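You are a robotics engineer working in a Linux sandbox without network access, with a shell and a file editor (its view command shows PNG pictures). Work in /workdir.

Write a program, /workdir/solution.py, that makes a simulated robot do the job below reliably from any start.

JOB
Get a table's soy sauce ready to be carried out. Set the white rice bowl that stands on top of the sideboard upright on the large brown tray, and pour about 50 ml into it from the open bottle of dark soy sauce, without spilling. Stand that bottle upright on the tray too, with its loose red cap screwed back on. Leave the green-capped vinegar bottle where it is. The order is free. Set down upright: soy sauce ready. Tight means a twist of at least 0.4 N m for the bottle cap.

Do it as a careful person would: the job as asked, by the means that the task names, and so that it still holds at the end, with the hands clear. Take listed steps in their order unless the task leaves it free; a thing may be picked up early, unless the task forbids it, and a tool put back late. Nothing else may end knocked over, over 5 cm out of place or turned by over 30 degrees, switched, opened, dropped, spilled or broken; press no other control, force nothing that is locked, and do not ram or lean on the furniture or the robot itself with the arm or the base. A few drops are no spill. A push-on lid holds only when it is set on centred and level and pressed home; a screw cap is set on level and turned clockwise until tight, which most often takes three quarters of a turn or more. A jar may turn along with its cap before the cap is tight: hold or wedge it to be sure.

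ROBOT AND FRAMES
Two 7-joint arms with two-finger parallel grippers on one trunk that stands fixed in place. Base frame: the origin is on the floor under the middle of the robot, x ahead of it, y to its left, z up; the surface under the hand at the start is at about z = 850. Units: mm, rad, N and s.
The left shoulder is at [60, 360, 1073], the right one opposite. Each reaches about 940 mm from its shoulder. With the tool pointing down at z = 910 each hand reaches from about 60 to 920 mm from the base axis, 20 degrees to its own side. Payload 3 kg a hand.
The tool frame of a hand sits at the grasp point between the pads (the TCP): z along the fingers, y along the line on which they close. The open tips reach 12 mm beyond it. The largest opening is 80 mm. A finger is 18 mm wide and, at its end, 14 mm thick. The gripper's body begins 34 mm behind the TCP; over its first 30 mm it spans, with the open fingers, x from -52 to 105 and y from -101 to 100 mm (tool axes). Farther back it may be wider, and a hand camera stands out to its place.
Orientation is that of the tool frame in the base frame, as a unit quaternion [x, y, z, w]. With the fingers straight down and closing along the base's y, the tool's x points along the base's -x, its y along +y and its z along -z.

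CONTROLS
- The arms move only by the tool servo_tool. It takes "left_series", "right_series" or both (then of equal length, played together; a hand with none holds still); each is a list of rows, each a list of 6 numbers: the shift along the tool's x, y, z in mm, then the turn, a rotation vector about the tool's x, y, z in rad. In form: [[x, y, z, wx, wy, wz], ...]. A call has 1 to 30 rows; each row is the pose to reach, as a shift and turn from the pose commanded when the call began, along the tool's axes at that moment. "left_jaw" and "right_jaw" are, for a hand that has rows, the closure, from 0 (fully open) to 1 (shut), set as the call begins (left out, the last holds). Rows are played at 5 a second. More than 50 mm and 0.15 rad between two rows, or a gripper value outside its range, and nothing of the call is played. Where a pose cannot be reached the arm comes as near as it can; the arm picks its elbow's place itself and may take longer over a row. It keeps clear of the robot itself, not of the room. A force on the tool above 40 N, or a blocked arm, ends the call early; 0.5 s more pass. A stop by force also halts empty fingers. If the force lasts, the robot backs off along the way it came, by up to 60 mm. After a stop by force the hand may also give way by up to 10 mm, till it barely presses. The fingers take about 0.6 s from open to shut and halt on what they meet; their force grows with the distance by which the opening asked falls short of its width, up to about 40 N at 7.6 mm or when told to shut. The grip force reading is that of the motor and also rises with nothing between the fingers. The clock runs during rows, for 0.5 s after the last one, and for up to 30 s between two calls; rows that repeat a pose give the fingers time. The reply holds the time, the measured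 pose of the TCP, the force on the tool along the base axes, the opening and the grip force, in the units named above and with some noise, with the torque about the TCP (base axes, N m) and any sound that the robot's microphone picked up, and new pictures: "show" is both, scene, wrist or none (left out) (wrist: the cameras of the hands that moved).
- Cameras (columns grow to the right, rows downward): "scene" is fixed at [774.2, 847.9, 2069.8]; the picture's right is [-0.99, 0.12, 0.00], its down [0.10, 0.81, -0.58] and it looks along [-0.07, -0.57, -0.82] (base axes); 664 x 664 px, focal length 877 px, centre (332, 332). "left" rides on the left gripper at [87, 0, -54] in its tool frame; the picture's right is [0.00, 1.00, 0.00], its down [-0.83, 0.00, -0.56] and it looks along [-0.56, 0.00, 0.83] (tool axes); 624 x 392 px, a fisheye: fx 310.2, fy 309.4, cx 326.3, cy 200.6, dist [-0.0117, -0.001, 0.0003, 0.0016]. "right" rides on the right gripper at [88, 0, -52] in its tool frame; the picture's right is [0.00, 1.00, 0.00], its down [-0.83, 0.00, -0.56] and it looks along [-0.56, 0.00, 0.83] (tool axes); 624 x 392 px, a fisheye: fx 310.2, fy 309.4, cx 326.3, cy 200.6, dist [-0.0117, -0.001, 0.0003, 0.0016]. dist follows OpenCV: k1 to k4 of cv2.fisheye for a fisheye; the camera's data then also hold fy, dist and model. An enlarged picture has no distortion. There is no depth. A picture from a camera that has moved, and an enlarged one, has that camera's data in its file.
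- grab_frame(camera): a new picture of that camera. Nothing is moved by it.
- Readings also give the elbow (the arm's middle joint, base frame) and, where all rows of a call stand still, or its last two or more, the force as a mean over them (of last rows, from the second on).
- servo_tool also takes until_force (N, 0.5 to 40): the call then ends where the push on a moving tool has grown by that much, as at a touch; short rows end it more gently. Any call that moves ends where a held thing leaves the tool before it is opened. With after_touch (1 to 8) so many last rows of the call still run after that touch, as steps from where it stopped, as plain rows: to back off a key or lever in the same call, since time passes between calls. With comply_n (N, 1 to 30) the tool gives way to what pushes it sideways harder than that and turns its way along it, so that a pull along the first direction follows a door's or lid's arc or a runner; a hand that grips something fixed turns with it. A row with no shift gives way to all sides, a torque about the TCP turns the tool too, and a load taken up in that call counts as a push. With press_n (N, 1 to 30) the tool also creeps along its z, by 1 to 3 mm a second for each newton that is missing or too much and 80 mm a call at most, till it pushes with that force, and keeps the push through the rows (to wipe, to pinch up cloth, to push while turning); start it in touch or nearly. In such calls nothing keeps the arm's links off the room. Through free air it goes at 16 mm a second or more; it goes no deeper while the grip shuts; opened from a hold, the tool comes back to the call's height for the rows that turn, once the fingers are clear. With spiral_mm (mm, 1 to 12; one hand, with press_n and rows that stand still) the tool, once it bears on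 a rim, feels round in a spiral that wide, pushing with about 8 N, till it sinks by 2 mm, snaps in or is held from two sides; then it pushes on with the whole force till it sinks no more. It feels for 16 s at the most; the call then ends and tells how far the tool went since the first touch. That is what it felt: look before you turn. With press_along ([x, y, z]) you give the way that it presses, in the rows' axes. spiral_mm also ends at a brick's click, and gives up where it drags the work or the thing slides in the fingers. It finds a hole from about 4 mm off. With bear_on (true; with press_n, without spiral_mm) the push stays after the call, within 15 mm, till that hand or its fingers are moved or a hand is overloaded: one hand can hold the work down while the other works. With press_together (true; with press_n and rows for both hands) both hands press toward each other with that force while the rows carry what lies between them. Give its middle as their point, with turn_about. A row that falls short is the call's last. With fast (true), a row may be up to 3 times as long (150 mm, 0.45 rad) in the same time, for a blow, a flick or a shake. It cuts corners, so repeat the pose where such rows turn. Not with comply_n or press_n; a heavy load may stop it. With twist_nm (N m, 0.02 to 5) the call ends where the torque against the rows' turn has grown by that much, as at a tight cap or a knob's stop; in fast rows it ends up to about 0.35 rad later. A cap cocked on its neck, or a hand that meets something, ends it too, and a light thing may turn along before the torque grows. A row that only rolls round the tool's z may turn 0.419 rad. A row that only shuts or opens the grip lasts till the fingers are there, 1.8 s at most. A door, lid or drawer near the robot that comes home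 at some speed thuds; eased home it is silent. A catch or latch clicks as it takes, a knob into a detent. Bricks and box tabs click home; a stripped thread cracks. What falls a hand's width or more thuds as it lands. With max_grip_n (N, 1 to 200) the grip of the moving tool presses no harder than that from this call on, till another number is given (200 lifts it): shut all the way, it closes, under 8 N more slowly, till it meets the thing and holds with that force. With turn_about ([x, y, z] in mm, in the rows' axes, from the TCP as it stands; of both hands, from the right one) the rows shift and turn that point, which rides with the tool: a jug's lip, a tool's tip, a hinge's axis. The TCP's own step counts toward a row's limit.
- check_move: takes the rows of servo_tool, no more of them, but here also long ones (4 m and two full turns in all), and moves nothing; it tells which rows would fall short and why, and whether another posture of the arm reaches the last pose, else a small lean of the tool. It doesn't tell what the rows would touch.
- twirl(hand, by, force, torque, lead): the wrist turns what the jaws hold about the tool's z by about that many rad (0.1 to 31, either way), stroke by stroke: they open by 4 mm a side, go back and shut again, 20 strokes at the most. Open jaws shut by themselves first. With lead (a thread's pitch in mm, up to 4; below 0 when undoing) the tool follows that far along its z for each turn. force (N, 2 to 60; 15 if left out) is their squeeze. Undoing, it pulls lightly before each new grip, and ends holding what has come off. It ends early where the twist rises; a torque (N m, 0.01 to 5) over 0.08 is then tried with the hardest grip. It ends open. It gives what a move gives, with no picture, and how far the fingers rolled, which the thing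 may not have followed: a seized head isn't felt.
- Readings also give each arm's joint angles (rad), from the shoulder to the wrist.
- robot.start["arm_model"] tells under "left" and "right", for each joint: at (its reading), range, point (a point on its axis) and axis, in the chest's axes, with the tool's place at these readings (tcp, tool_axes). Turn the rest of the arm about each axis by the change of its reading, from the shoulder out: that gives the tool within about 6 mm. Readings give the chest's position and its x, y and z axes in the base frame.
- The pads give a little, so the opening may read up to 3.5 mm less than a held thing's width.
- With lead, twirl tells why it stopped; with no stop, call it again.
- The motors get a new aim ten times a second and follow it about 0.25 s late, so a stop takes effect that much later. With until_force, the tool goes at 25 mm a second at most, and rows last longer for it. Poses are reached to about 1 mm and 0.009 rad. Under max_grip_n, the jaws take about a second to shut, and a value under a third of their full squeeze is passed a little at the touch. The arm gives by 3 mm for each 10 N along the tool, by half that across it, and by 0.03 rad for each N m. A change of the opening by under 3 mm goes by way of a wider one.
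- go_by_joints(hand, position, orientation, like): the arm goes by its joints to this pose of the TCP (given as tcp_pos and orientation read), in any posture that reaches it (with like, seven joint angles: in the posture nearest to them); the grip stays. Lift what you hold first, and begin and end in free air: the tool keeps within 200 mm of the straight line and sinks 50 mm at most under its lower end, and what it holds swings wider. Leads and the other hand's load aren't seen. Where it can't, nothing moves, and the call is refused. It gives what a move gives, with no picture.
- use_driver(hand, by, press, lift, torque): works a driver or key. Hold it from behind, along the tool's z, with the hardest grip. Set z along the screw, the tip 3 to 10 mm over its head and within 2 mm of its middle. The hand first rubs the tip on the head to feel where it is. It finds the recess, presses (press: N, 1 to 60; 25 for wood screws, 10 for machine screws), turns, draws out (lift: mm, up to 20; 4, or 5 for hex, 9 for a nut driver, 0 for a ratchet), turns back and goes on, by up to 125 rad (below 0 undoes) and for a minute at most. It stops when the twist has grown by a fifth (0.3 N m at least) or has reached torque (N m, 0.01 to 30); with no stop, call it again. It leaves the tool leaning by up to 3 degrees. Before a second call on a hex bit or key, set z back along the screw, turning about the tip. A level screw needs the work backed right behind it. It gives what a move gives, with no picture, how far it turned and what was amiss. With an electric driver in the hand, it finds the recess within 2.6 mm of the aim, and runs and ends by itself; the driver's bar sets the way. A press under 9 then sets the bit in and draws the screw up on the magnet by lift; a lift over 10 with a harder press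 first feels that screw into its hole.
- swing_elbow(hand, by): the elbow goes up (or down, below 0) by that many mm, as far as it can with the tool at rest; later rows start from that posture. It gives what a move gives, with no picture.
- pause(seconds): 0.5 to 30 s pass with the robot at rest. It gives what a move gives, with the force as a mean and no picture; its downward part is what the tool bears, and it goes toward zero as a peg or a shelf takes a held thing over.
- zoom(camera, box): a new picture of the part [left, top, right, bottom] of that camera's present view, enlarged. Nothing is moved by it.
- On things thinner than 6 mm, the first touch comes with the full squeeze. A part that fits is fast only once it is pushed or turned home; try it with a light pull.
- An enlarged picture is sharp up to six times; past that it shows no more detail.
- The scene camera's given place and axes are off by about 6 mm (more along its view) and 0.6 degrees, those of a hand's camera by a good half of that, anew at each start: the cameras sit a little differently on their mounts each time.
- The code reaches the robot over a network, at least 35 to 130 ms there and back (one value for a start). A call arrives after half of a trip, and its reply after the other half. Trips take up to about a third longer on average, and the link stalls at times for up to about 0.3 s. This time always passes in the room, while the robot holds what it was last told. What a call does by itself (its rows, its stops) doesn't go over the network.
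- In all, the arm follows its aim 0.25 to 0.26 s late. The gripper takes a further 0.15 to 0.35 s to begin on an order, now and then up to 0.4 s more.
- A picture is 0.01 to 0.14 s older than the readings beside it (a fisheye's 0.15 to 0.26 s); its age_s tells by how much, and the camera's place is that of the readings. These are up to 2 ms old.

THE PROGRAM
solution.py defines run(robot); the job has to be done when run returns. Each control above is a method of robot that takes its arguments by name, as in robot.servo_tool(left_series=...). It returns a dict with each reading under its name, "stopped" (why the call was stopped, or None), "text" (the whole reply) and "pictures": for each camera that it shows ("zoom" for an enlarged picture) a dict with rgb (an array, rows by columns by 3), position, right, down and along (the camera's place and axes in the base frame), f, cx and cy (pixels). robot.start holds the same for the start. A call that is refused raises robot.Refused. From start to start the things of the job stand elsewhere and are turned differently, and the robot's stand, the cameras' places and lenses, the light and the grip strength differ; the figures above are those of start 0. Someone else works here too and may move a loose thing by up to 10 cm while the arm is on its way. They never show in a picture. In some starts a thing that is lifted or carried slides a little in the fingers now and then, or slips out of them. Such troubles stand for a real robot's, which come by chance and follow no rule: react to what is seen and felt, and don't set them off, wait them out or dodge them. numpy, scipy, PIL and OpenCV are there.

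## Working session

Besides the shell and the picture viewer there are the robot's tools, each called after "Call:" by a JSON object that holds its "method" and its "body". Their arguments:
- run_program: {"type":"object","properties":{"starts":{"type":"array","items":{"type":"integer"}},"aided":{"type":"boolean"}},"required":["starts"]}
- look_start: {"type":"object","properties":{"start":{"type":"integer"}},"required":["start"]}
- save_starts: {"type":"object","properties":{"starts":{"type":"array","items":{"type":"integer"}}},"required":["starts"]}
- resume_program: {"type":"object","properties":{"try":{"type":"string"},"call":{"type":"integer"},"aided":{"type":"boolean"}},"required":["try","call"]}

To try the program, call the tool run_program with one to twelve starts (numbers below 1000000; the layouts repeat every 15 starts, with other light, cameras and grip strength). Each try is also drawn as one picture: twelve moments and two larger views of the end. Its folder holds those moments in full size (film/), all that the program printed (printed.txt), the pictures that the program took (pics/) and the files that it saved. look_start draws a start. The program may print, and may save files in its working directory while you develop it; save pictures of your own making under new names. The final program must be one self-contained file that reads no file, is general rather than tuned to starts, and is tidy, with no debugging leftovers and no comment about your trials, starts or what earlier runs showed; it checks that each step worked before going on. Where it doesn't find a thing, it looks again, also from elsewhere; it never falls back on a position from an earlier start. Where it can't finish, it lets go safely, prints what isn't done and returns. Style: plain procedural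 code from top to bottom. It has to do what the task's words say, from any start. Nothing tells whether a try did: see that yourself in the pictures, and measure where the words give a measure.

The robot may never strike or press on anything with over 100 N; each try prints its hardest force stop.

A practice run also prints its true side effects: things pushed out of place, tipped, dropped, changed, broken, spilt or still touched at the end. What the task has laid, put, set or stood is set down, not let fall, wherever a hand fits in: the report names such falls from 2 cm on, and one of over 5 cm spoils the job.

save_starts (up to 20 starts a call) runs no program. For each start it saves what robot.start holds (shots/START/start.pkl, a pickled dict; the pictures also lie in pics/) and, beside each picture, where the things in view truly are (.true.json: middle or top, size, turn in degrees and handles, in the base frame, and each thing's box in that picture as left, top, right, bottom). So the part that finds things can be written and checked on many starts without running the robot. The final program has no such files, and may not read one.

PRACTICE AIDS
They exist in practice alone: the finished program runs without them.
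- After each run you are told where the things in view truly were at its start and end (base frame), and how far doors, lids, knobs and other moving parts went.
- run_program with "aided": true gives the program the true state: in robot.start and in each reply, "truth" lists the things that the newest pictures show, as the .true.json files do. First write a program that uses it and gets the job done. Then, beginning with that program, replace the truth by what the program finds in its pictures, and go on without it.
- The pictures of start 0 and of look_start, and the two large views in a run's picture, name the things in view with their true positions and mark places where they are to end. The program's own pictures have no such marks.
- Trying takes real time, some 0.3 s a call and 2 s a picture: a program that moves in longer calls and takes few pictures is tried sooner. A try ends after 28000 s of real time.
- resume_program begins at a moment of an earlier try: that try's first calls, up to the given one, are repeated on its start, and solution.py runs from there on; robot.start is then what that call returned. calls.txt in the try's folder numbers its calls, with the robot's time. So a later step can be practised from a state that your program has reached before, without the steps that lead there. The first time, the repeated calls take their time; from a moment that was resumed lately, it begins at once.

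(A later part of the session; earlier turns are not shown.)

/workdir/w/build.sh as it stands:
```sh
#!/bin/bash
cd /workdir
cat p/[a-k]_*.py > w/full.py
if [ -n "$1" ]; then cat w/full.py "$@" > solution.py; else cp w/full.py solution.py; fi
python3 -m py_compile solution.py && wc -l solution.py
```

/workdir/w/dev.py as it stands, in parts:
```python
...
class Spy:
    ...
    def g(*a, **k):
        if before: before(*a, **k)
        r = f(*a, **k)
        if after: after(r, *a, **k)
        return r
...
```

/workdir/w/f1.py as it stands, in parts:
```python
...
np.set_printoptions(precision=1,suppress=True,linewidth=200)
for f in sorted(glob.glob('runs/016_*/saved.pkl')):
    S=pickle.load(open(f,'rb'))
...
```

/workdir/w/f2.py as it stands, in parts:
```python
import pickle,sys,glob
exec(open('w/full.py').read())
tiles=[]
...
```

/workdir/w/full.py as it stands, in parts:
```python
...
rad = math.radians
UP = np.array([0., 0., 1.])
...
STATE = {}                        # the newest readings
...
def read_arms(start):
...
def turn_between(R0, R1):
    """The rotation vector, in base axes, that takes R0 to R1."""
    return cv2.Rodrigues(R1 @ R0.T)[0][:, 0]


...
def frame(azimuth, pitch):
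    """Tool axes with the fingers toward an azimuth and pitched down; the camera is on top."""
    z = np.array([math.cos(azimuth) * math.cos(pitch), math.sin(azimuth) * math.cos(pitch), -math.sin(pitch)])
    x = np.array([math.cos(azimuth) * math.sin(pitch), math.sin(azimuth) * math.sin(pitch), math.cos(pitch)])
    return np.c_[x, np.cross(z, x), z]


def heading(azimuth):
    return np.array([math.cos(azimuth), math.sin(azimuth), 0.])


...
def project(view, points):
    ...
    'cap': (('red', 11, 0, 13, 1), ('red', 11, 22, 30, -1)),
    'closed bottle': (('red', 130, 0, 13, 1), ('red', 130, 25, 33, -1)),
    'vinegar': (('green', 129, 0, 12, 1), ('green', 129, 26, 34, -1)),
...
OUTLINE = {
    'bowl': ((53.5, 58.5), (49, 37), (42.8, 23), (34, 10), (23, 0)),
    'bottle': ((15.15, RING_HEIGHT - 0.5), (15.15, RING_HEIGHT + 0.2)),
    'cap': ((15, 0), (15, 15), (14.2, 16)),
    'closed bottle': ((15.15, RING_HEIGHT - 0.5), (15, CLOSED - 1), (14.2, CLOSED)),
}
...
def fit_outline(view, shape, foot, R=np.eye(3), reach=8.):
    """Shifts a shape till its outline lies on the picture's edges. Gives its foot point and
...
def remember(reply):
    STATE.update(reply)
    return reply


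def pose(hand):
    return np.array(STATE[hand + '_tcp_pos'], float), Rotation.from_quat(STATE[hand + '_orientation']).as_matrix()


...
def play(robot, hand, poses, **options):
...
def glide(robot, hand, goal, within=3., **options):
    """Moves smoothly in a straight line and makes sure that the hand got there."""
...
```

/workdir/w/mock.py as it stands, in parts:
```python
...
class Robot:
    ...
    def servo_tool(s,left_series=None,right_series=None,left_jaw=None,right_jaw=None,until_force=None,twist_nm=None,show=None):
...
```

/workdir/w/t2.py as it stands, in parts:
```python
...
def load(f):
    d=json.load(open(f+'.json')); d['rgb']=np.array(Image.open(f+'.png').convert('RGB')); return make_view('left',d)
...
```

View /workdir/w/v.png

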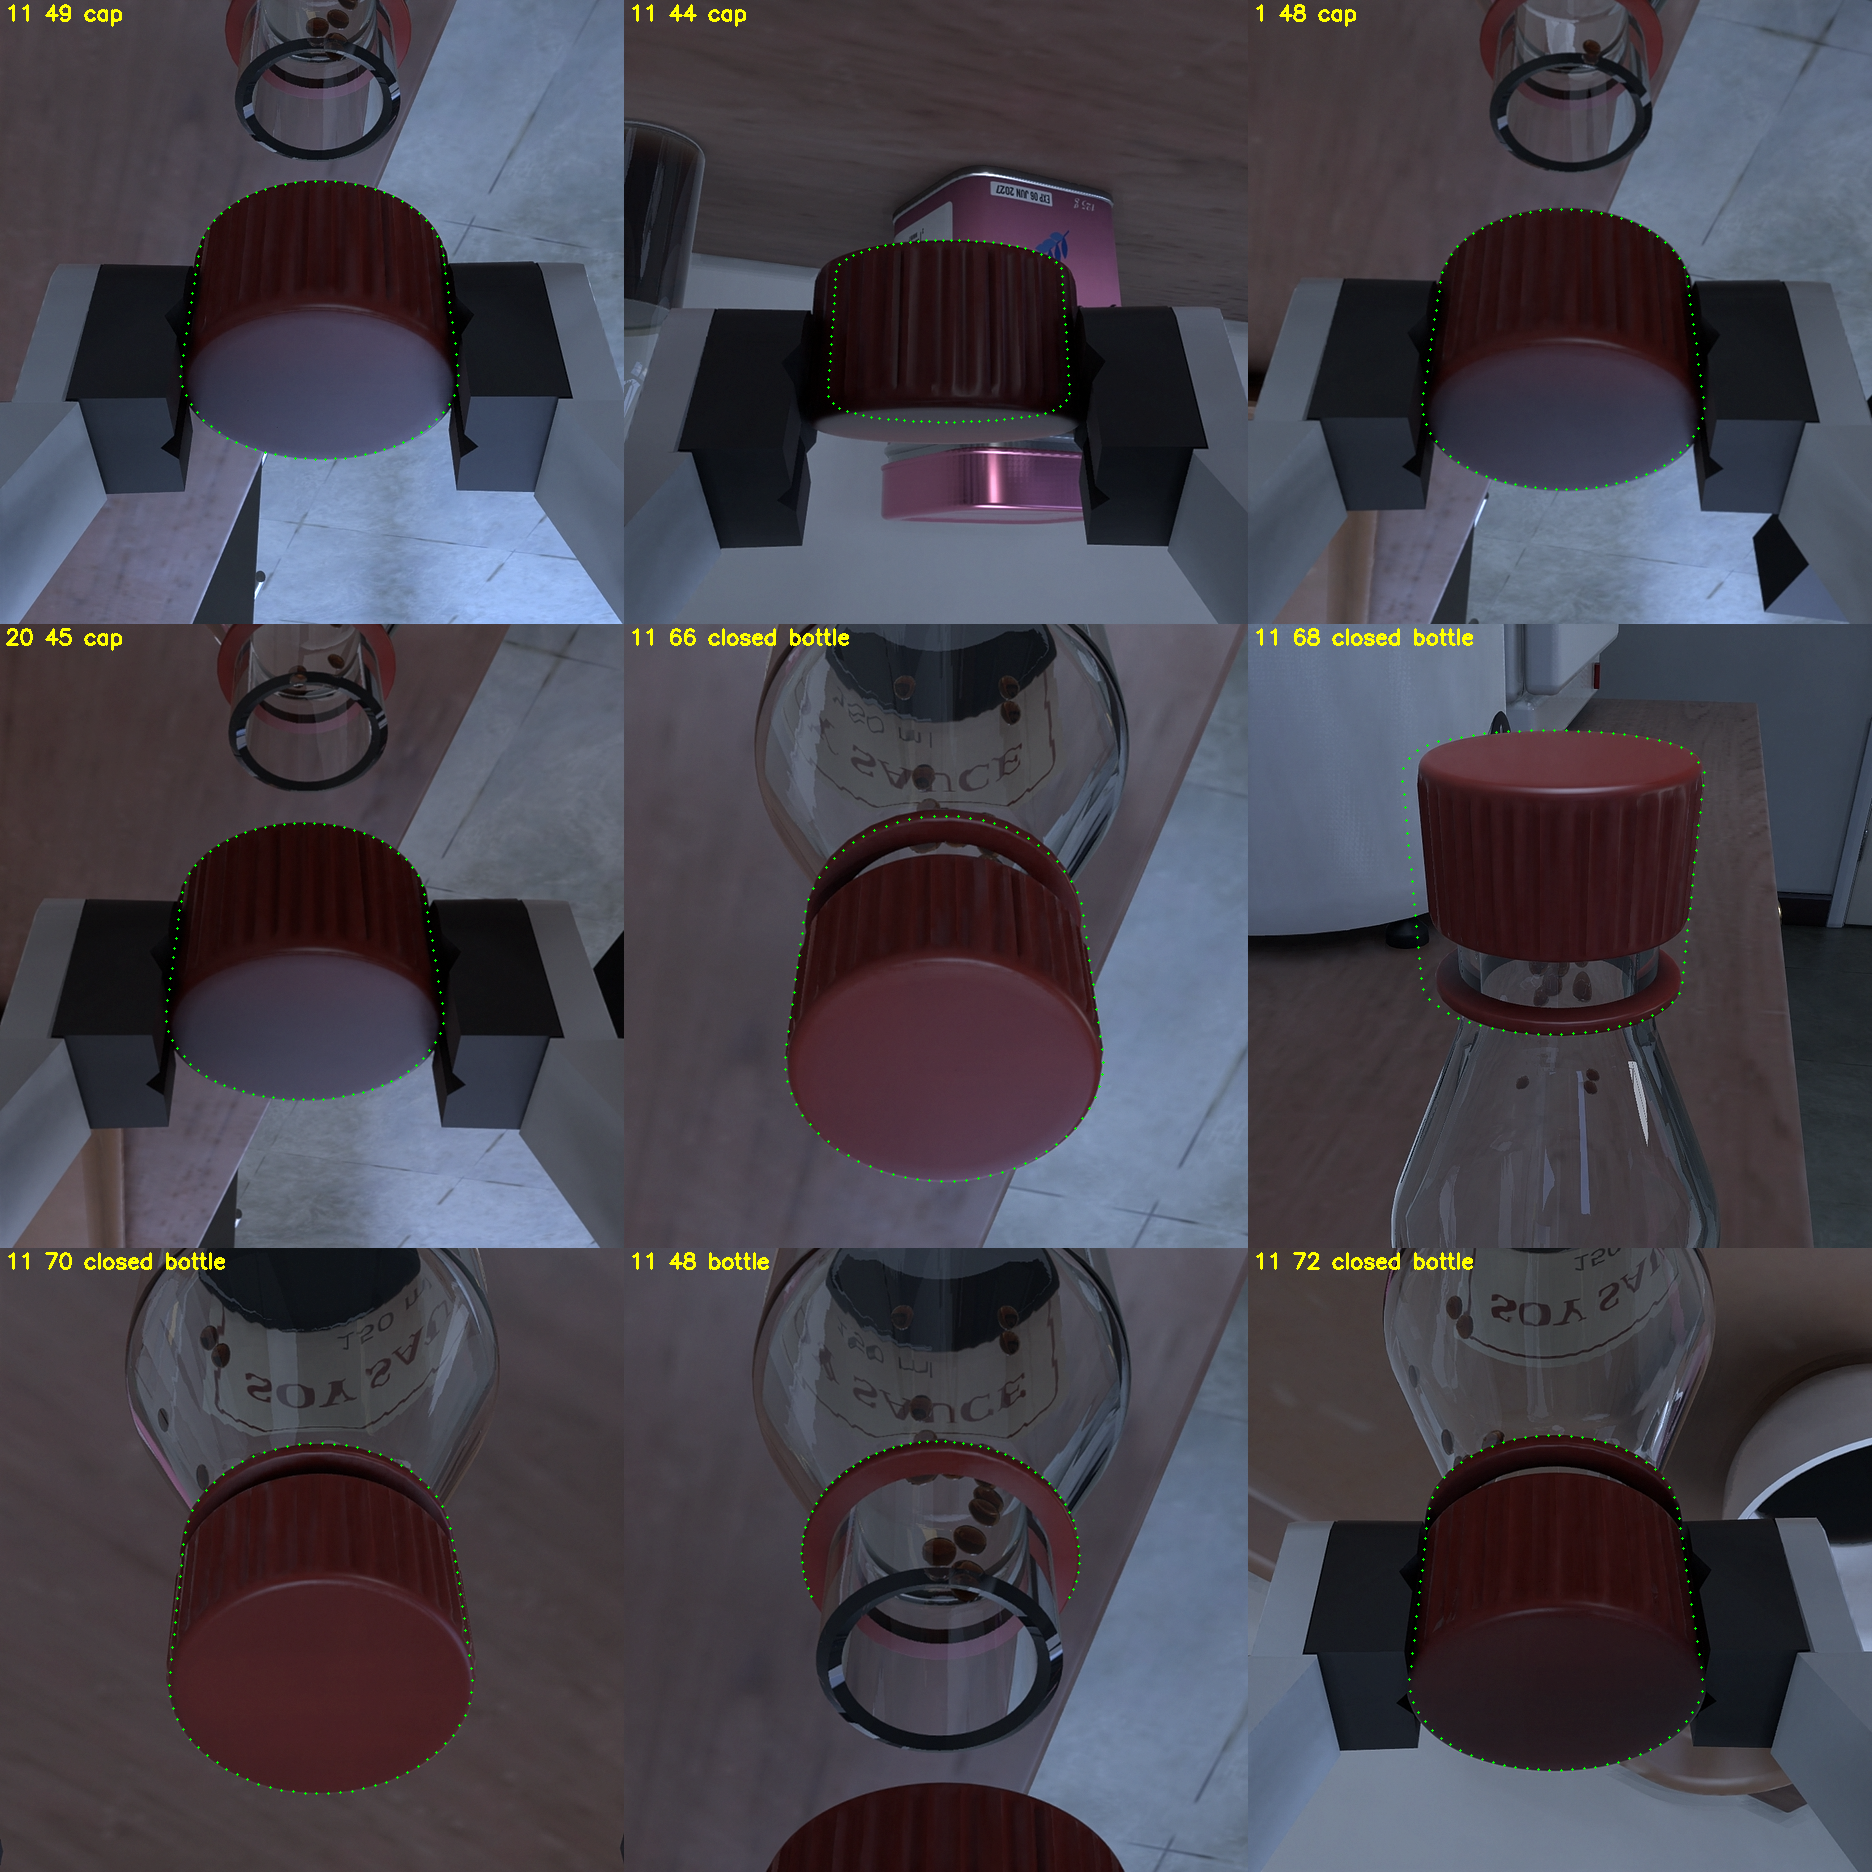

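```bash
cd /workdir && sed -n 150,175p runs/016_start11/calls.txt | cut -c1-400; ls runs/016_start11 | head -30; ls runs/016_start11/pics | head
```

```text
150 258.0 s zoom
151 258.2 s grab_frame
152 258.3 s zoom
153 259.6 s servo_tool
154 260.8 s servo_tool
155 262.1 s servo_tool
156 263.3 s servo_tool
157 266.3 s servo_tool
158 267.8 s servo_tool
159 267.9 s grab_frame
160 268.1 s zoom
161 268.4 s grab_frame
162 268.5 s zoom
163 269.8 s servo_tool
164 271.0 s servo_tool
165 272.2 s servo_tool
166 275.3 s servo_tool
167 276.7 s servo_tool
168 276.8 s grab_frame
169 277.1 s zoom
170 277.2 s grab_frame
171 277.4 s zoom
172 278.7 s servo_tool
173 280.0 s servo_tool
174 281.2 s servo_tool
175 284.3 s servo_tool
calls.txt
film
film.png
pics
printed.txt
saved.pkl
solution.py
000_left.json
000_left.png
000_right.json
000_right.png
000_scene.json
000_scene.png
006_left.json
006_left.png
008_right.json
008_right.png
```

```bash
cd /workdir && cat > w/e10.py <<'E'

def run(robot):
    np.set_printoptions(precision=2, suppress=True, linewidth=200)
    remember(robot.start); read_arms(pickle.load(open('/workdir/shots/11/start.pkl','rb')) if 'arm_model' not in robot.start else robot.start)
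    B=np.array([559.8,-83.6,850.]); R=frame(rad(-75),rad(90))
    def at(z,d=(0,0)): return (B+[d[0],d[1],z],R)
    def show(tag,goal,r=None):
        p,Q=pose('right'); print(tag,'err',p-goal[0],'rot',np.degrees(turn_between(goal[1],Q)),'t',STATE['t'],(r or {}).get('stopped') and 'STOP',flush=True)
    show('start',at(178))
    # same goal again and again, one row and three rows
    for k in range(4):
        play(robot,'right',[at(170)]); show('one row',at(170))
    for k in range(4):
        play(robot,'right',[at(170)]*4); show('four rows',at(170))
    for k in range(3):
        remember(robot.servo_tool(right_series=[[0.]*6])); show('zero row',at(170))
    for k in range(2):
        remember(robot.pause(seconds=1.)); show('pause',at(170))
    for k in range(5):
        glide(robot,'right',at(175),within=0.3); show('glide',at(175))
        p,Q=pose('right'); r=play(robot,'right',[(p-s*UP,Q) for s in np.linspace(0,21,31)[1:]],until_force=4.); show(' down',(p-21*UP,Q),r)
    for k in range(5):
        glide(robot,'right',at(160),within=0.3); show('glide',at(160))
        p,Q=pose('right'); r=play(robot,'right',[(p-s*UP,Q) for s in np.linspace(0,6,7)[1:]],until_force=4.); show(' down6',(p-6*UP,Q),r)
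import pickle
E
w/build.sh w/e10.py; sed -n 140,150p runs/016_start11/calls.txt
```

```text
1309 solution.py
140 245.2 s grab_frame
141 245.4 s zoom
142 247.5 s servo_tool
143 248.7 s servo_tool
144 250.0 s servo_tool
145 251.7 s servo_tool
146 252.9 s servo_tool
147 255.2 s servo_tool
148 257.6 s servo_tool
149 257.8 s grab_frame
150 258.0 s zoom
```

Call:
{"method": "resume_program", "body": {"try": "016_start11", "call": 152, "aided": true}}

```text
start 11: the program ran to its end; ended at 347 s after 51 calls; force stops 0; side effects: soy bottle/cap is still touched; picture: runs/017_start11/film.png
truly, at the start (base frame, mm): rice bowl middle [546.0, -241.0, 879.0], turned 75.0 degrees; tray top [815.0, 333.0, 854.0], turned -94.0 degrees; soy sauce bottle middle [545.0, 120.0, 916.0], turned 163.0 degrees; canteen tray middle [815.0, 333.0, 861.0], turned -94.0 degrees; cooking pot lid middle [771.0, -470.0, 1065.0], turned -90.0 degrees; bottle cap middle [876.0, -230.0, 978.0], turned 90.0 degrees; lid middle [878.0, -80.0, 957.0], turned -95.0 degrees
truly, at the end (base frame, mm): rice bowl middle [788.0, 393.0, 883.0], turned 78.0 degrees; tray top [815.0, 333.0, 854.0], turned -94.0 degrees; soy sauce bottle middle [561.0, -87.0, 916.0], turned 167.0 degrees; bottle cap middle [560.0, -83.0, 996.0], turned 125.0 degrees; lid middle [878.0, -80.0, 957.0], turned -95.0 degrees; tea tin middle [878.0, -80.0, 906.0], turned -95.0 degrees; bottle cap middle [876.0, -230.0, 978.0], turned 90.0 degrees; top left sideboard drawer middle [675.0, -78.0, 667.0], slid to 0.0 (shut 0.0, open 388.0); vinegar bottle middle [876.0, -230.0, 916.0], turned 90.0 degrees; cooking pot lid middle [771.0, -470.0, 1065.0], turned -90.0 degrees; electric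 cooking pot middle [771.0, -470.0, 945.0], turned -90.0 degrees
truly, parts that move: electric cooking pot heat dial turns from 210 (shut) to 0 (open) degrees: 210 at the start, 210 to 210 on the way, 210 at the end; top left sideboard drawer slides from 0 (shut) to 388 (open) mm: 0 at the start, 0 to 0 on the way, 0 at the end; top right sideboard drawer slides from 0 (shut) to 388 (open) mm: 0 at the start, 0 to 0 on the way, 0 at the end
start err [-0.8 -0.2 -1.5] rot [ 0.16  0.02 -0.05] t 255.3 None
one row err [0.8 0.4 0.5] rot [ 0.09 -0.07 -0.05] t 256.1 None
one row err [-0.5  0.4 -0.9] rot [-0.2   0.3  -0.05] t 257.0 None
one row err [ 0.3 -0.7  0.5] rot [0.16 0.02 0.53] t 257.8 None
one row err [1.2 0.1 0.8] rot [ 0.16  0.02 -0.05] t 258.6 None
four rows err [-0.5  0.  -0.5] rot [-0.19 -0.43 -0.05] t 260.0 None
four rows err [-0.3  0.2  0.5] rot [-0.2   0.3  -0.05] t 261.4 None
four rows err [-0.6  0.6  0.2] rot [ 0.16  0.02 -0.05] t 262.9 None
four rows err [ 0.1 -0.4 -0.6] rot [ 0.16  0.02 -0.05] t 264.3 None
zero row err [ 0.1 -0.4 -0.6] rot [ 0.16  0.02 -0.05] t 265.2 None
zero row err [ 0.1 -0.4 -0.7] rot [ 0.16  0.02 -0.05] t 266.0 None
zero row err [ 0.1 -0.4 -0.7] rot [ 0.16  0.02 -0.05] t 266.8 None
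pause err [ 0.1 -0.4 -0.7] rot [ 0.16  0.02 -0.05] t 268.4 None
pause err [ 0.1 -0.4 -0.7] rot [ 0.16  0.02 -0.05] t 270.0 None
glide err [ 0.6 -1.3  0.3] rot [ 0.41 -0.03 -0.14] t 273.6 None
 down err [-1.2  1.6  0.5] rot [0. 0. 0.] t 280.3 None
glide err [ 0.5 -0.5  0.3] rot [-0.23 -0.11 -0.05] t 283.9 None
 down err [ 0.4  1.7 -0.2] rot [0. 0. 0.] t 290.5 None
glide err [-1.   0.2  0. ] rot [ 0.41 -0.03 -0.14] t 294.2 None
 down err [ 0.  -1.8  0.3] rot [0. 0. 0.] t 300.8 None
glide err [0.  0.1 1. ] rot [-0.09  0.07  0.27] t 304.4 None
 down err [ 1.1 -0.3 -0.2] rot [0. 0. 0.] t 311.1 None
glide err [-0.5 -0.2  0. ] rot [-0.02  0.16 -0.21] t 314.7 None
 down err [ 0.9 -0.6  0.2] rot [0. 0. 0.] t 321.4 None
glide err [0.1 0.7 0.4] rot [ 0.14  0.18 -0.05] t 325.0 None
 down6 err [-0.7  0.7 -0.3] rot [0. 0. 0.] t 326.9 None
glide err [-0.3  0.   0. ] rot [ 0.14  0.18 -0.05] t 328.1 None
 down6 err [ 0.7 -0.7  0.6] rot [-0.01 -0.57 -0.09] t 330.1 None
glide err [-0.1 -0.3  0.2] rot [ 0.18 -0.14 -0.05] t 333.8 None
 down6 err [0.6 0.7 0.7] rot [-0.09  0.07 -0.  ] t 335.6 None
glide err [ 0.2 -0.4 -0.5] rot [ 0.09 -0.07 -0.05] t 339.2 None
 down6 err [-0.2 -0.1 -0.1] rot [0. 0. 0.] t 341.0 None
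glide err [-0.6  0.3  0.9] rot [ 0.09 -0.07 -0.05] t 344.8 None
 down6 err [ 0.5 -0.3 -0.3] rot [0. 0. 0.] t 346.6 None
```

```bash
cd /workdir && cat > w/e10.py <<'E'

def run(robot):
    np.set_printoptions(precision=2, suppress=True, linewidth=200)
    remember(robot.start)
    p0,R0=pose('right'); z=[0.]
    def go(dz,n=1,**k):
        rows=[[0,0,dz*(i+1)/n,0,0,0] for i in range(n)]
        remember(robot.servo_tool(right_series=rows,**k)); z[0]+=dz
        p,R=pose('right'); print('%5.1f'%dz,n,k,'err',R0.T@(p-p0)-[0,0,z[0]],STATE['right_orientation'],STATE['right_joint angles'],flush=True)
    for k in range(8): go(0.05*(-1)**k)
    for k in range(8): go(0.5*(-1)**k)
    for k in range(10): go(10*(-1)**k,2)
    for k in range(8): go(10*(-1)**k,6,until_force=4.)
    for k in range(6): go(20*(-1)**k,20,until_force=4.)
    print(STATE['text'])
E
w/build.sh w/e10.py
```

```text
1299 solution.py
```

Call:
{"method": "resume_program", "body": {"try": "016_start11", "call": 152, "aided": true}}

```text
start 11: the program ran to its end; ended at 321 s after 40 calls; force stops 0; side effects: soy bottle/cap is still touched; picture: runs/018_start11/film.png
truly, at the start (base frame, mm): rice bowl middle [546.0, -241.0, 879.0], turned 75.0 degrees; tray top [815.0, 333.0, 854.0], turned -94.0 degrees; soy sauce bottle middle [545.0, 120.0, 916.0], turned 163.0 degrees; canteen tray middle [815.0, 333.0, 861.0], turned -94.0 degrees; cooking pot lid middle [771.0, -470.0, 1065.0], turned -90.0 degrees; bottle cap middle [876.0, -230.0, 978.0], turned 90.0 degrees; lid middle [878.0, -80.0, 957.0], turned -95.0 degrees
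truly, at the end (base frame, mm): rice bowl middle [788.0, 393.0, 883.0], turned 78.0 degrees; tray top [815.0, 333.0, 854.0], turned -94.0 degrees; soy sauce bottle middle [561.0, -87.0, 916.0], turned 167.0 degrees; bottle cap middle [560.0, -84.0, 1019.0], turned 125.0 degrees; lid middle [878.0, -80.0, 957.0], turned -95.0 degrees; tea tin middle [878.0, -80.0, 906.0], turned -95.0 degrees; bottle cap middle [876.0, -230.0, 978.0], turned 90.0 degrees; vinegar bottle middle [876.0, -230.0, 916.0], turned 90.0 degrees; top left sideboard drawer middle [675.0, -78.0, 667.0], slid to 0.0 (shut 0.0, open 388.0); cooking pot lid middle [771.0, -470.0, 1065.0], turned -90.0 degrees
truly, parts that move: top left sideboard drawer slides from 0 (shut) to 388 (open) mm: 0 at the start, 0 to 0 on the way, 0 at the end
793, -0.609, -0.001, -0.001] [0.206, 0.12, 0.307, 2.042, -0.042, 0.984, -1.299]
 10.0 6 {'until_force': 4.0} err [ 0.46 -1.64 -1.5 ] [0.793, -0.609, -0.001, -0.001] [0.208, 0.131, 0.305, 2.053, -0.045, 0.963, -1.297]
-10.0 6 {'until_force': 4.0} err [-0.33 -0.71  0.2 ] [0.793, -0.609, -0.001, -0.001] [0.208, 0.119, 0.307, 2.044, -0.04, 0.983, -1.299]
 10.0 6 {'until_force': 4.0} err [ 0.98 -0.47 -0.2 ] [0.793, -0.609, -0.001, -0.001] [0.206, 0.129, 0.305, 2.058, -0.045, 0.96, -1.297]
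-10.0 6 {'until_force': 4.0} err [ 1.   -0.66 -1.1 ] [0.793, -0.609, -0.001, -0.001] [0.206, 0.115, 0.307, 2.046, -0.04, 0.984, -1.3]
 10.0 6 {'until_force': 4.0} err [ 0.77 -0.83 -0.5 ] [0.793, -0.609, -0.001, -0.001] [0.206, 0.131, 0.305, 2.056, -0.045, 0.962, -1.297]
-10.0 6 {'until_force': 4.0} err [ 1.44  0.39 -1.8 ] [0.793, -0.609, -0.001, -0.001] [0.204, 0.112, 0.307, 2.049, -0.038, 0.986, -1.302]
 20.0 20 {'until_force': 4.0} err [ 1.31 -1.62 -2.1 ] [0.793, -0.609, -0.001, -0.001] [0.206, 0.141, 0.305, 2.065, -0.051, 0.942, -1.295]
-20.0 20 {'until_force': 4.0} err [ 0.42 -1.96 -0.3 ] [0.793, -0.609, -0.001, -0.001] [0.206, 0.12, 0.307, 2.04, -0.042, 0.984, -1.299]
 20.0 20 {'until_force': 4.0} err [ 0.6  -0.88 -1.7 ] [0.793, -0.609, -0.001, -0.001] [0.206, 0.141, 0.305, 2.066, -0.051, 0.939, -1.293]
-20.0 20 {'until_force': 4.0} err [-0.14 -0.66 -0.7 ] [0.793, -0.609, -0.001, -0.001] [0.206, 0.117, 0.309, 2.046, -0.04, 0.984, -1.299]
 20.0 20 {'until_force': 4.0} err [ 0.5  -0.91 -1.5 ] [0.793, -0.609, -0.001, -0.001] [0.206, 0.141, 0.305, 2.066, -0.051, 0.939, -1.293]
-20.0 20 {'until_force': 4.0} err [ 0.93 -0.79 -1.  ] [0.793, -0.609, -0.001, -0.001] [0.204, 0.117, 0.307, 2.046, -0.04, 0.984, -1.3]
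t: 321.1
left_tcp_pos: [470.2, 400.0, 1259.9]
left_orientation: [0.0, 0.998, -0.001, 0.061]
left_contact_force: [0.0, 0.1, 0.0]
left_moment: [-0.01, -0.01, 0.03]
left_width: 79.7
left_grasp_force: 0.2
left_joint angles: [-0.115, -0.527, 0.009, 2.138, 0.019, 1.408, -0.11]
left_elbow: [-28.1, 348.3, 1386.3]
right_tcp_pos: [560.0, -84.2, 1027.5]
right_orientation: [0.793, -0.609, -0.001, -0.001]
right_contact_force: [0.3, -0.6, 0.4]
right_moment: [0.0, -0.02, -0.02]
right_width: 28.5
right_grasp_force: 44.0
right_joint angles: [0.204, 0.117, 0.307, 2.046, -0.04, 0.984, -1.3]
right_elbow: [168.0, -311.8, 1376.3]
right joints allow a turn about the tool's z of: [3.316, -2.269]
chest position: [-0.1, 0.1, 1073.1]
chest axes: [[1.0, 0.0, 0.0], [0.0, 1.0, 0.0], [0.0, 0.0, 1.0]]
```

```bash
cd /workdir && head -42 runs/018_start11/printed.txt | cut -c1-200; python3 - <<'E'
import json
print(open('/workdir/runs/016_start11/pics/008_right.json').read()[:900])
E
```

```text
  0.1 1 {} err [ 0.    0.   -0.05] [0.793, -0.609, -0.001, -0.001] [0.208, 0.117, 0.305, 2.047, -0.04, 0.983, -1.299]
 -0.1 1 {} err [0. 0. 0.] [0.793, -0.609, -0.001, -0.001] [0.208, 0.117, 0.305, 2.047, -0.04, 0.983, -1.299]
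  0.1 1 {} err [ 0.81 -0.71 -0.15] [0.793, -0.609, -0.001, -0.001] [0.206, 0.117, 0.305, 2.046, -0.04, 0.983, -1.3]
 -0.1 1 {} err [ 0.26 -1.38 -0.8 ] [0.793, -0.609, -0.001, -0.001] [0.208, 0.12, 0.305, 2.042, -0.04, 0.986, -1.3]
  0.1 1 {} err [ 0.29 -1.48 -0.05] [0.793, -0.609, -0.001, -0.001] [0.208, 0.12, 0.305, 2.042, -0.042, 0.983, -1.299]
 -0.1 1 {} err [ 0.33 -1.26 -1.1 ] [0.793, -0.609, -0.001, -0.001] [0.208, 0.119, 0.305, 2.042, -0.04, 0.986, -1.299]
  0.1 1 {} err [-0.5  -0.86 -0.95] [0.793, -0.609, -0.001, -0.001] [0.208, 0.119, 0.307, 2.042, -0.04, 0.986, -1.299]
 -0.1 1 {} err [-0.5  -0.86 -0.8 ] [0.793, -0.609, -0.001, -0.001] [0.208, 0.119, 0.307, 2.042, -0.04, 0.986, -1.299]
  0.5 1 {} err [-0.44 -1.05 -0.3 ] [0.793, -0.609, -0.001, -0.001] [0.208, 0.12, 0.307, 2.044, -0.04, 0.983, -1.297]
 -0.5 1 {} err [ 0.45 -1.33 -1.1 ] [0.793, -0.609, -0.001, -0.001] [0.208, 0.119, 0.305, 2.042, -0.04, 0.986, -1.3]
  0.5 1 {} err [ 0.36 -1.35 -1.5 ] [0.793, -0.609, -0.001, -0.001] [0.208, 0.119, 0.305, 2.042, -0.04, 0.986, -1.3]
 -0.5 1 {} err [ 0.36 -1.35 -1.  ] [0.793, -0.609, -0.001, -0.001] [0.208, 0.119, 0.305, 2.042, -0.04, 0.986, -1.3]
  0.5 1 {} err [ 0.39 -1.45 -0.3 ] [0.793, -0.609, -0.001, -0.001] [0.208, 0.12, 0.305, 2.044, -0.042, 0.983, -1.299]
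 -0.5 1 {} err [ 0.39 -1.45  0.1 ] [0.793, -0.609, -0.001, -0.001] [0.208, 0.12, 0.305, 2.044, -0.042, 0.983, -1.299]
  0.5 1 {} err [ 0.39 -1.45 -0.4 ] [0.793, -0.609, -0.001, -0.001] [0.208, 0.12, 0.305, 2.044, -0.042, 0.983, -1.299]
 -0.5 1 {} err [ 0.26 -1.38 -0.8 ] [0.793, -0.609, -0.001, -0.001] [0.208, 0.119, 0.305, 2.042, -0.04, 0.986, -1.3]
 10.0 2 {} err [-0.44 -0.95 -1.  ] [0.793, -0.609, -0.001, -0.001] [0.209, 0.131, 0.305, 2.054, -0.045, 0.962, -1.295]
-10.0 2 {} err [-0.17 -0.56 -1.6 ] [0.793, -0.609, 0.0, -0.001] [0.208, 0.115, 0.307, 2.044, -0.04, 0.986, -1.299]
 10.0 2 {} err [ 1.37 -0.36 -0.5 ] [0.793, -0.609, -0.001, -0.001] [0.206, 0.129, 0.305, 2.058, -0.045, 0.96, -1.299]
-10.0 2 {} err [ 0.88 -2.15 -1.  ] [0.793, -0.609, -0.001, -0.001] [0.206, 0.12, 0.305, 2.04, -0.04, 0.988, -1.3]
 10.0 2 {} err [-0.64 -1.   -1.5 ] [0.793, -0.609, -0.001, -0.001] [0.209, 0.131, 0.307, 2.053, -0.045, 0.963, -1.293]
-10.0 2 {} err [-0.61 -1.2  -1.1 ] [0.793, -0.609, -0.001, -0.001] [0.208, 0.119, 0.307, 2.042, -0.04, 0.986, -1.297]
 10.0 2 {} err [-0.78 -1.25 -1.  ] [0.793, -0.609, -0.001, -0.001] [0.208, 0.133, 0.305, 2.053, -0.045, 0.963, -1.293]
-10.0 2 {} err [-0.32  0.02 -0.8 ] [0.793, -0.609, -0.001, -0.001] [0.208, 0.115, 0.307, 2.046, -0.04, 0.984, -1.299]
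 10.0 2 {} err [-0.26 -0.07 -0.2 ] [0.793, -0.609, -0.001, -0.001] [0.208, 0.129, 0.307, 2.058, -0.045, 0.96, -1.295]
-10.0 2 {} err [-0.46 -0.23 -1.5 ] [0.793, -0.609, -0.001, -0.001] [0.208, 0.115, 0.307, 2.044, -0.04, 0.986, -1.299]
 10.0 6 {'until_force': 4.0} err [ 1.17 -1.56 -1.1 ] [0.793, -0.609, -0.001, -0.001] [0.206, 0.131, 0.305, 2.054, -0.045, 0.962, -1.299]
-10.0 6 {'until_force': 4.0} err [ 0.19 -1.5  -0.1 ] [0.793, -0.609, -0.001, -0.001] [0.206, 0.12, 0.307, 2.042, -0.042, 0.984, -1.299]
 10.0 6 {'until_force': 4.0} err [ 0.46 -1.64 -1.5 ] [0.793, -0.609, -0.001, -0.001] [0.208, 0.131, 0.305, 2.053, -0.045, 0.963, -1.297]
-10.0 6 {'until_force': 4.0} err [-0.33 -0.71  0.2 ] [0.793, -0.609, -0.001, -0.001] [0.208, 0.119, 0.307, 2.044, -0.04, 0.983, -1.299]
 10.0 6 {'until_force': 4.0} err [ 0.98 -0.47 -0.2 ] [0.793, -0.609, -0.001, -0.001] [0.206, 0.129, 0.305, 2.058, -0.045, 0.96, -1.297]
-10.0 6 {'until_force': 4.0} err [ 1.   -0.66 -1.1 ] [0.793, -0.609, -0.001, -0.001] [0.206, 0.115, 0.307, 2.046, -0.04, 0.984, -1.3]
 10.0 6 {'until_force': 4.0} err [ 0.77 -0.83 -0.5 ] [0.793, -0.609, -0.001, -0.001] [0.206, 0.131, 0.305, 2.056, -0.045, 0.962, -1.297]
-10.0 6 {'until_force': 4.0} err [ 1.44  0.39 -1.8 ] [0.793, -0.609, -0.001, -0.001] [0.204, 0.112, 0.307, 2.049, -0.038, 0.986, -1.302]
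 20.0 20 {'until_force': 4.0} err [ 1.31 -1.62 -2.1 ] [0.793, -0.609, -0.001, -0.001] [0.206, 0.141, 0.305, 2.065, -0.051, 0.942, -1.295]
-20.0 20 {'until_force': 4.0} err [ 0.42 -1.96 -0.3 ] [0.793, -0.609, -0.001, -0.001] [0.206, 0.12, 0.307, 2.04, -0.042, 0.984, -1.299]
 20.0 20 {'until_force': 4.0} err [ 0.6  -0.88 -1.7 ] [0.793, -0.609, -0.001, -0.001] [0.206, 0.141, 0.305, 2.066, -0.051, 0.939, -1.293]
-20.0 20 {'until_force': 4.0} err [-0.14 -0.66 -0.7 ] [0.793, -0.609, -0.001, -0.001] [0.206, 0.117, 0.309, 2.046, -0.04, 0.984, -1.299]
 20.0 20 {'until_force': 4.0} err [ 0.5  -0.91 -1.5 ] [0.793, -0.609, -0.001, -0.001] [0.206, 0.141, 0.305, 2.066, -0.051, 0.939, -1.293]
-20.0 20 {'until_force': 4.0} err [ 0.93 -0.79 -1.  ] [0.793, -0.609, -0.001, -0.001] [0.204, 0.117, 0.307, 2.046, -0.04, 0.984, -1.3]
t: 321.1
left_tcp_pos: [470.2, 400.0, 1259.9]
{"position": [377.2, -429.7, 1303.1], "right": [-0.0026, 1.0, -0.0021], "down": [0.7544, 0.0033, 0.6564], "along": [0.6564, 0.0002, -0.7544], "f": 310.2, "cx": 326.3, "cy": 200.6, "fy": 309.4, "dist": [-0.0117, -0.001, 0.0003, 0.0016], "model": "fisheye", "age_s": 0.175}
```

```bash
cd /workdir && cat > w/f3.py <<'E'
import pickle,sys,glob
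exec(open('w/full.py').read())
np.set_printoptions(precision=1,suppress=True,linewidth=200)
E=[]
for f in sorted(glob.glob('runs/016_*/saved.pkl')):
    S=pickle.load(open(f,'rb'))
    for i,e in enumerate(S):
        if e.get('kind')=='fit' and e['shape']=='closed bottle':
            e['view']['rgb']=e['view']['rgb'].astype(np.float32); e['tag']=f[14:-10]+'/%d'%i; E.append(e)
for e in E:
    v=e['view']; t=e['truth']; R=np.eye(3) if e['R'] is None else e['R']; best=[]
    for top in np.arange(134,141.1,0.5):
        OUTLINE['closed bottle']=((15.15,115.),(15,top-1),(14.2,top))
        f,s=fit_outline(v,'closed bottle',e['foot'],R,reach=5.)
        best.append((round(s,2),top,f))
    smax=max(b[0] for b in best); good=[b for b in best if b[0]>=smax-0.02]; b=good[len(good)//2]
    print(e['tag'],v['hand'],'held' if e['R'] is not None else '    ','elev %d'%math.degrees(math.asin(-v['axes'][2,2])),'tops',good[0][1],good[-1][1],'share',smax,'err',b[2]-np.r_[t['bottle']['centre'][:2],t['bottle']['centre'][2]-66],'cap',np.subtract(t['cap']['centre'],t['bottle']['centre']),t['cap'].get('tilt'))
E
python3 w/f3.py
```

```text
1/49 right      elev 56 tops 138.5 139.5 share 0.96 err [-0.2  0.1  0.3] cap [ 0.  0. 65.] 0
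1/50 left      elev 42 tops 138.0 139.5 share 1.0 err [ 1.3 -0.7 -2.7] cap [ 0.  0. 65.] 0
1/51 left      elev 42 tops 138.5 139.0 share 0.87 err [ 1.4 -0.7 -0.4] cap [ 0.  0. 65.] 0
1/52 left      elev 42 tops 138.5 139.0 share 0.83 err [ 1.5 -0.7 -0.3] cap [ 0.  0. 65.] 0
1/53 right      elev 55 tops 140.0 140.0 share 0.96 err [-1.4  0.8 -3.1] cap [ 0.  0. 65.] 0
1/54 left      elev 43 tops 137.0 137.0 share 0.96 err [ 4.6  0.  -2.2] cap [ 0.  0. 63.] 0
1/55 left      elev 43 tops 136.5 137.0 share 0.96 err [ 4.6  0.1 -2.5] cap [ 0.  0. 63.] 0
1/56 left held elev 43 tops 136.0 137.0 share 0.71 err [ 3.5 -0.6 -1. ] cap [ 0.  0. 62.] 0
1/57 left      elev 43 tops 135.5 136.0 share 1.0 err [ 2.3  0.2 -0.1] cap [ 0.  0. 63.] 0
11/66 right      elev 56 tops 139.5 139.5 share 0.96 err [-0.4  0.4 -0.6] cap [ 0.  0. 65.] 0
11/67 left      elev 42 tops 137.0 139.5 share 1.0 err [ 0.  -1.9 -0.8] cap [ 0.  0. 65.] 0
11/68 left      elev 42 tops 139.0 139.0 share 0.9 err [ 0.1 -2.2  0.2] cap [ 0.  0. 65.] 0
11/69 right      elev 55 tops 138.5 140.0 share 0.97 err [-1.3  0.6 -1.1] cap [ 0.  0. 65.] 0
11/70 left      elev 55 tops 135.0 136.0 share 0.94 err [ 0.5 -0.3  0.8] cap [ 0.  0. 63.] 0
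11/71 left      elev 55 tops 135.0 136.5 share 0.94 err [ 0.7  0.1 -0.1] cap [ 0.  0. 63.] 0
11/72 left held elev 56 tops 137.0 137.0 share 0.92 err [ 2.3  1.7 -2.2] cap [ 1.  1. 62.] 1
11/73 left      elev 55 tops 135.5 136.0 share 0.97 err [ 0.9  0.  -0.4] cap [ 0.  0. 63.] 0
20/46 right      elev 55 tops 138.5 139.5 share 0.99 err [0.3 1.4 0.3] cap [ 0.  0. 65.] 0
20/47 left      elev 42 tops 137.5 139.5 share 1.0 err [-0.3 -1.4 -1.9] cap [ 0.  0. 65.] 0
20/48 left      elev 41 tops 139.0 139.0 share 0.89 err [-1.2 -1.3  0.2] cap [ 0.  0. 65.] 0
20/49 right      elev 55 tops 138.5 140.0 share 0.93 err [-0.8  1.7 -1.9] cap [-1.  0. 65.] 0
20/50 left      elev 55 tops 135.5 136.5 share 0.92 err [ 0.5  0.  -0.6] cap [ 0.  0. 63.] 0
20/51 left      elev 55 tops 135.0 136.5 share 0.89 err [ 0.4 -0.  -0.6] cap [ 0.  0. 63.] 0
20/52 left held elev 55 tops 137.0 137.0 share 0.91 err [ 1.4  1.4 -2.9] cap [ 0. -1. 62.] 1
20/53 left      elev 55 tops 135.5 136.0 share 0.97 err [ 0.   0.5 -0.4] cap [ 0.  0. 63.] 0
23/46 right      elev 55 tops 138.0 138.0 share 0.97 err [0.6 0.1 2. ] cap [ 0.  0. 65.] 0
23/47 left      elev 42 tops 138.0 139.5 share 0.99 err [-1.2 -0.5 -2. ] cap [ 0.  0. 65.] 0
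23/48 left      elev 42 tops 139.0 139.0 share 0.9 err [-0.3 -1.4 -0.3] cap [ 0.  0. 65.] 0
23/49 right      elev 55 tops 139.0 139.5 share 0.96 err [-0.4  1.6 -2.1] cap [ 0.  0. 65.] 0
23/50 left      elev 55 tops 135.0 136.5 share 0.94 err [-0.1  0.  -0.3] cap [ 0.  0. 63.] 0
23/51 left      elev 55 tops 135.5 136.0 share 0.94 err [-0.2 -0.  -0.7] cap [ 0.  0. 63.] 0
23/52 left held elev 55 tops 137.0 137.5 share 0.72 err [ 2.   1.9 -3.2] cap [ 0. -1. 62.] 0
23/53 left      elev 55 tops 135.0 136.0 share 0.99 err [-0.7  0.   0.8] cap [ 0.  0. 63.] 0
9/53 right      elev 55 tops 138.5 139.5 share 0.98 err [ 0.2  0.6 -0.1] cap [ 0.  0. 65.] 0
9/54 left      elev 42 tops 137.5 139.5 share 0.99 err [-1.1 -1.  -1.2] cap [ 0.  0. 65.] 0
9/55 left      elev 42 tops 139.0 139.0 share 0.87 err [-1.6 -0.6 -0.3] cap [ 0.  0. 65.] 0
9/56 right      elev 55 tops 138.0 139.5 share 0.97 err [ 0.2  0.6 -0.7] cap [ 0.  0. 65.] 0
9/57 left      elev 55 tops 135.0 136.5 share 0.98 err [ 0.4  0.7 -0.4] cap [ 0.  0. 63.] 0
9/58 left      elev 55 tops 135.5 136.5 share 0.98 err [ 0.9  0.  -0.3] cap [ 0.  0. 63.] 0
9/59 left held elev 55 tops 137.5 139.0 share 0.78 err [ 4.1  4.1 -5.3] cap [ 0.  0. 62.] 0
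9/60 left      elev 55 tops 134.5 136.0 share 0.99 err [-0.9 -0.4  0.4] cap [ 0.  0. 63.] 0
```

```bash
cd /workdir && grep -n "seat\|pour tilt\|felt\|took" runs/016_start3/printed.txt | cut -c1-170 | head -40; cat > w/f4.py <<'E'
import pickle,sys,glob
exec(open('w/full.py').read())
S=pickle.load(open(f'runs/016_start3/saved.pkl','rb'))
P=[e for e in S if 'tilt' in e]
tiles=[]
for e in (P[0],P[-1]):
    v=e['view']; im=np.clip(v['rgb']*1.5,0,255).astype(np.uint8).copy(); im=cv2.resize(im,None,fx=1.5,fy=1.5,interpolation=cv2.INTER_CUBIC)
    p,R=e['pose']; g=e['grip']; foot=p+R@g['foot']; A=R@g['axes']
    for r,h in [(15.15,115.5),(12,133),(25,81),(25,60)]:
        for a in np.linspace(0,6.28,60):
            q=(project(v,foot+A@(r*heading(a)+h*UP))+0.5)*1.5; cv2.circle(im,(int(q[0]),int(q[1])),1,(0,255,0),-1)
    tiles.append(im)
import os
for f in ['054_left.png','079_left.png','078_left.png','053_left.png','080_left.png']:
    f='runs/016_start3/pics/'+f
    if os.path.exists(f) and len(tiles)<4: tiles.append(cv2.resize(np.clip(cv2.imread(f)[...,::-1]*1.5,0,255).astype(np.uint8),None,fx=1.5,fy=1.5)); print(f)
while len(tiles)<4: tiles.append(tiles[0]*0)
cv2.imwrite('w/v.png',np.vstack([np.hstack(tiles[k:k+2]) for k in (0,2)])[...,::-1])
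E
python3 w/f4.py; ls runs/016_start3/pics | grep png | tr '\n' ' '
```

```text
6:[21 t36 r69] took left bowl w 4.6 F [-0.8, 1.2, 3.3]
9:[27 t52 r105] felt True foot [676.4 259.6 857.7] F [0.1, -0.2, -2.5]
19:[54 t90 r169] took left bottle w 49.1 F [0.6, -0.1, 1.9]
20:[56 t92 r172] seat left bottle True share 0.98 shift [ 0.2 -1.1 -1.4] foot [648.1  11.4 874. ] err [1.1 0.4] tilt 0 w 49.1
21:[60 t104 r198] seat left bottle True share 1.00 shift [-0.5  0.3  5.4] foot [677.3 382.3 935.9] err [ 0.3 50.3] tilt 59 w 48.5
22:[60 t104 r198] pour tilt 53.7 vol 0.0 share 0.80 [677.7 262.7 854. ] F [-0.4, -0.09, 1.25]
23:[61 t107 r212] pour tilt 72.4 vol 0.0 share 0.76 [677.6 262.8 853.7] F [0.17, 0.14, -2.37]
24:[62 t110 r222] pour tilt 75.1 vol 0.0 share 0.76 [677.7 262.5 853.6] F [0.19, 0.1, -2.34]
25:[63 t112 r234] pour tilt 77.4 vol 0.0 share 0.76 [677.6 262.7 853.8] F [0.09, 0.11, -2.37]
26:[64 t114 r251] pour tilt 80.3 vol 5.4 share 0.76 [677.5 262.3 853.8] F [0.16, 0.0, -2.16]
27:[66 t119 r275] pour tilt 66.2 vol 14.9 share 0.78 [677.6 262.8 853.8] F [-0.1, -0.05, -1.98]
28:[67 t120 r282] pour tilt 66.1 vol 14.9 share 0.80 [677.4 262.7 853.9] F [-0.1, -0.05, -1.98]
29:[68 t126 r322] pour tilt 83.9 vol 34.6 share 0.74 [677.6 262.8 853.9] F [-0.14, -0.08, -1.83]
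30:[70 t130 r346] pour tilt 69.8 vol 39.8 share 0.73 [677.5 262.4 853.7] F [-0.11, 0.1, -1.9]
31:[71 t132 r352] pour tilt 69.8 vol 39.4 share 0.75 [677.6 262.5 853.9] F [-0.11, 0.1, -1.9]
32:[72 t137 r382] pour tilt 85.8 vol 61.8 share 0.78 [677.8 262.6 854. ] F [-0.03, 0.02, -1.79]
33:[74 t142 r404] pour tilt 71.8 vol 53.8 share 0.81 [677.5 262.6 853.9] F [-0.16, -0.06, -1.55]
34:[75 t143 r409] pour tilt 71.8 vol 53.3 share 0.78 [677.6 262.6 853.9] F [-0.16, -0.06, -1.55]
36:[79 t154 r441] seat left bottle True share 0.88 shift [ 1.3 -0.3  2.3] foot [ 607.8 -162.7  944.1] err [ 1.8 -7.7] tilt 8 w 48.2
38:[81 t161 r451] felt True foot [ 606.3 -159.9  852.6] F [-0.5, -0.4, -1.5]
runs/016_start3/pics/079_left.png
runs/016_start3/pics/078_left.png
000_left.png 000_right.png 000_scene.png 004_left.png 007_right.png 009_left.png 013_right.png 019_left.png 020_zoom.png 023_left.png 030_left.png 037_left.png 044_left.png 045_zoom.png 048_left.png 049_zoom.png 051_left.png 052_zoom.png 059_left.png 060_zoom.png 062_left.png 063_zoom.png 068_left.png 073_left.png 075_left.png 076_left.png 078_left.png 079_left.png 080_left.png 082_left.png 083_left.png 084_left.png 086_left.png 087_left.png 088_left.png 089_left.png 091_left.png 092_left.png 093_left.png 094_left.png 098_left.png 104_left.png 105_zoom.png 106_zoom.png 113_right.png 114_zoom.png 117_right.png 118_zoom.png 120_right.png 121_zoom.png 127_right.png 128_zoom.png 132_left.png 134_right.png 137_left.png 140_right.png 146_right.png 147_zoom.png 151_left.png 153_right.png 156_left.png 159_right.png 165_right.png 166_zoom.png 170_left.png 172_right.png 174_left.png 178_right.png 184_right.png 185_zoom.png 189_left.png 191_right.png 193_left.png 196_right.png 202_right.png 203_zoom.png 208_left.png 210_right.png 212_left.png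 215_right.png 221_right.png 222_zoom.png 226_left.png 228_right.png 230_left.png 234_right.png 239_right.png 240_zoom.png 245_left.png 247_right.png 249_left.png 252_right.png 258_right.png 259_zoom.png 
```

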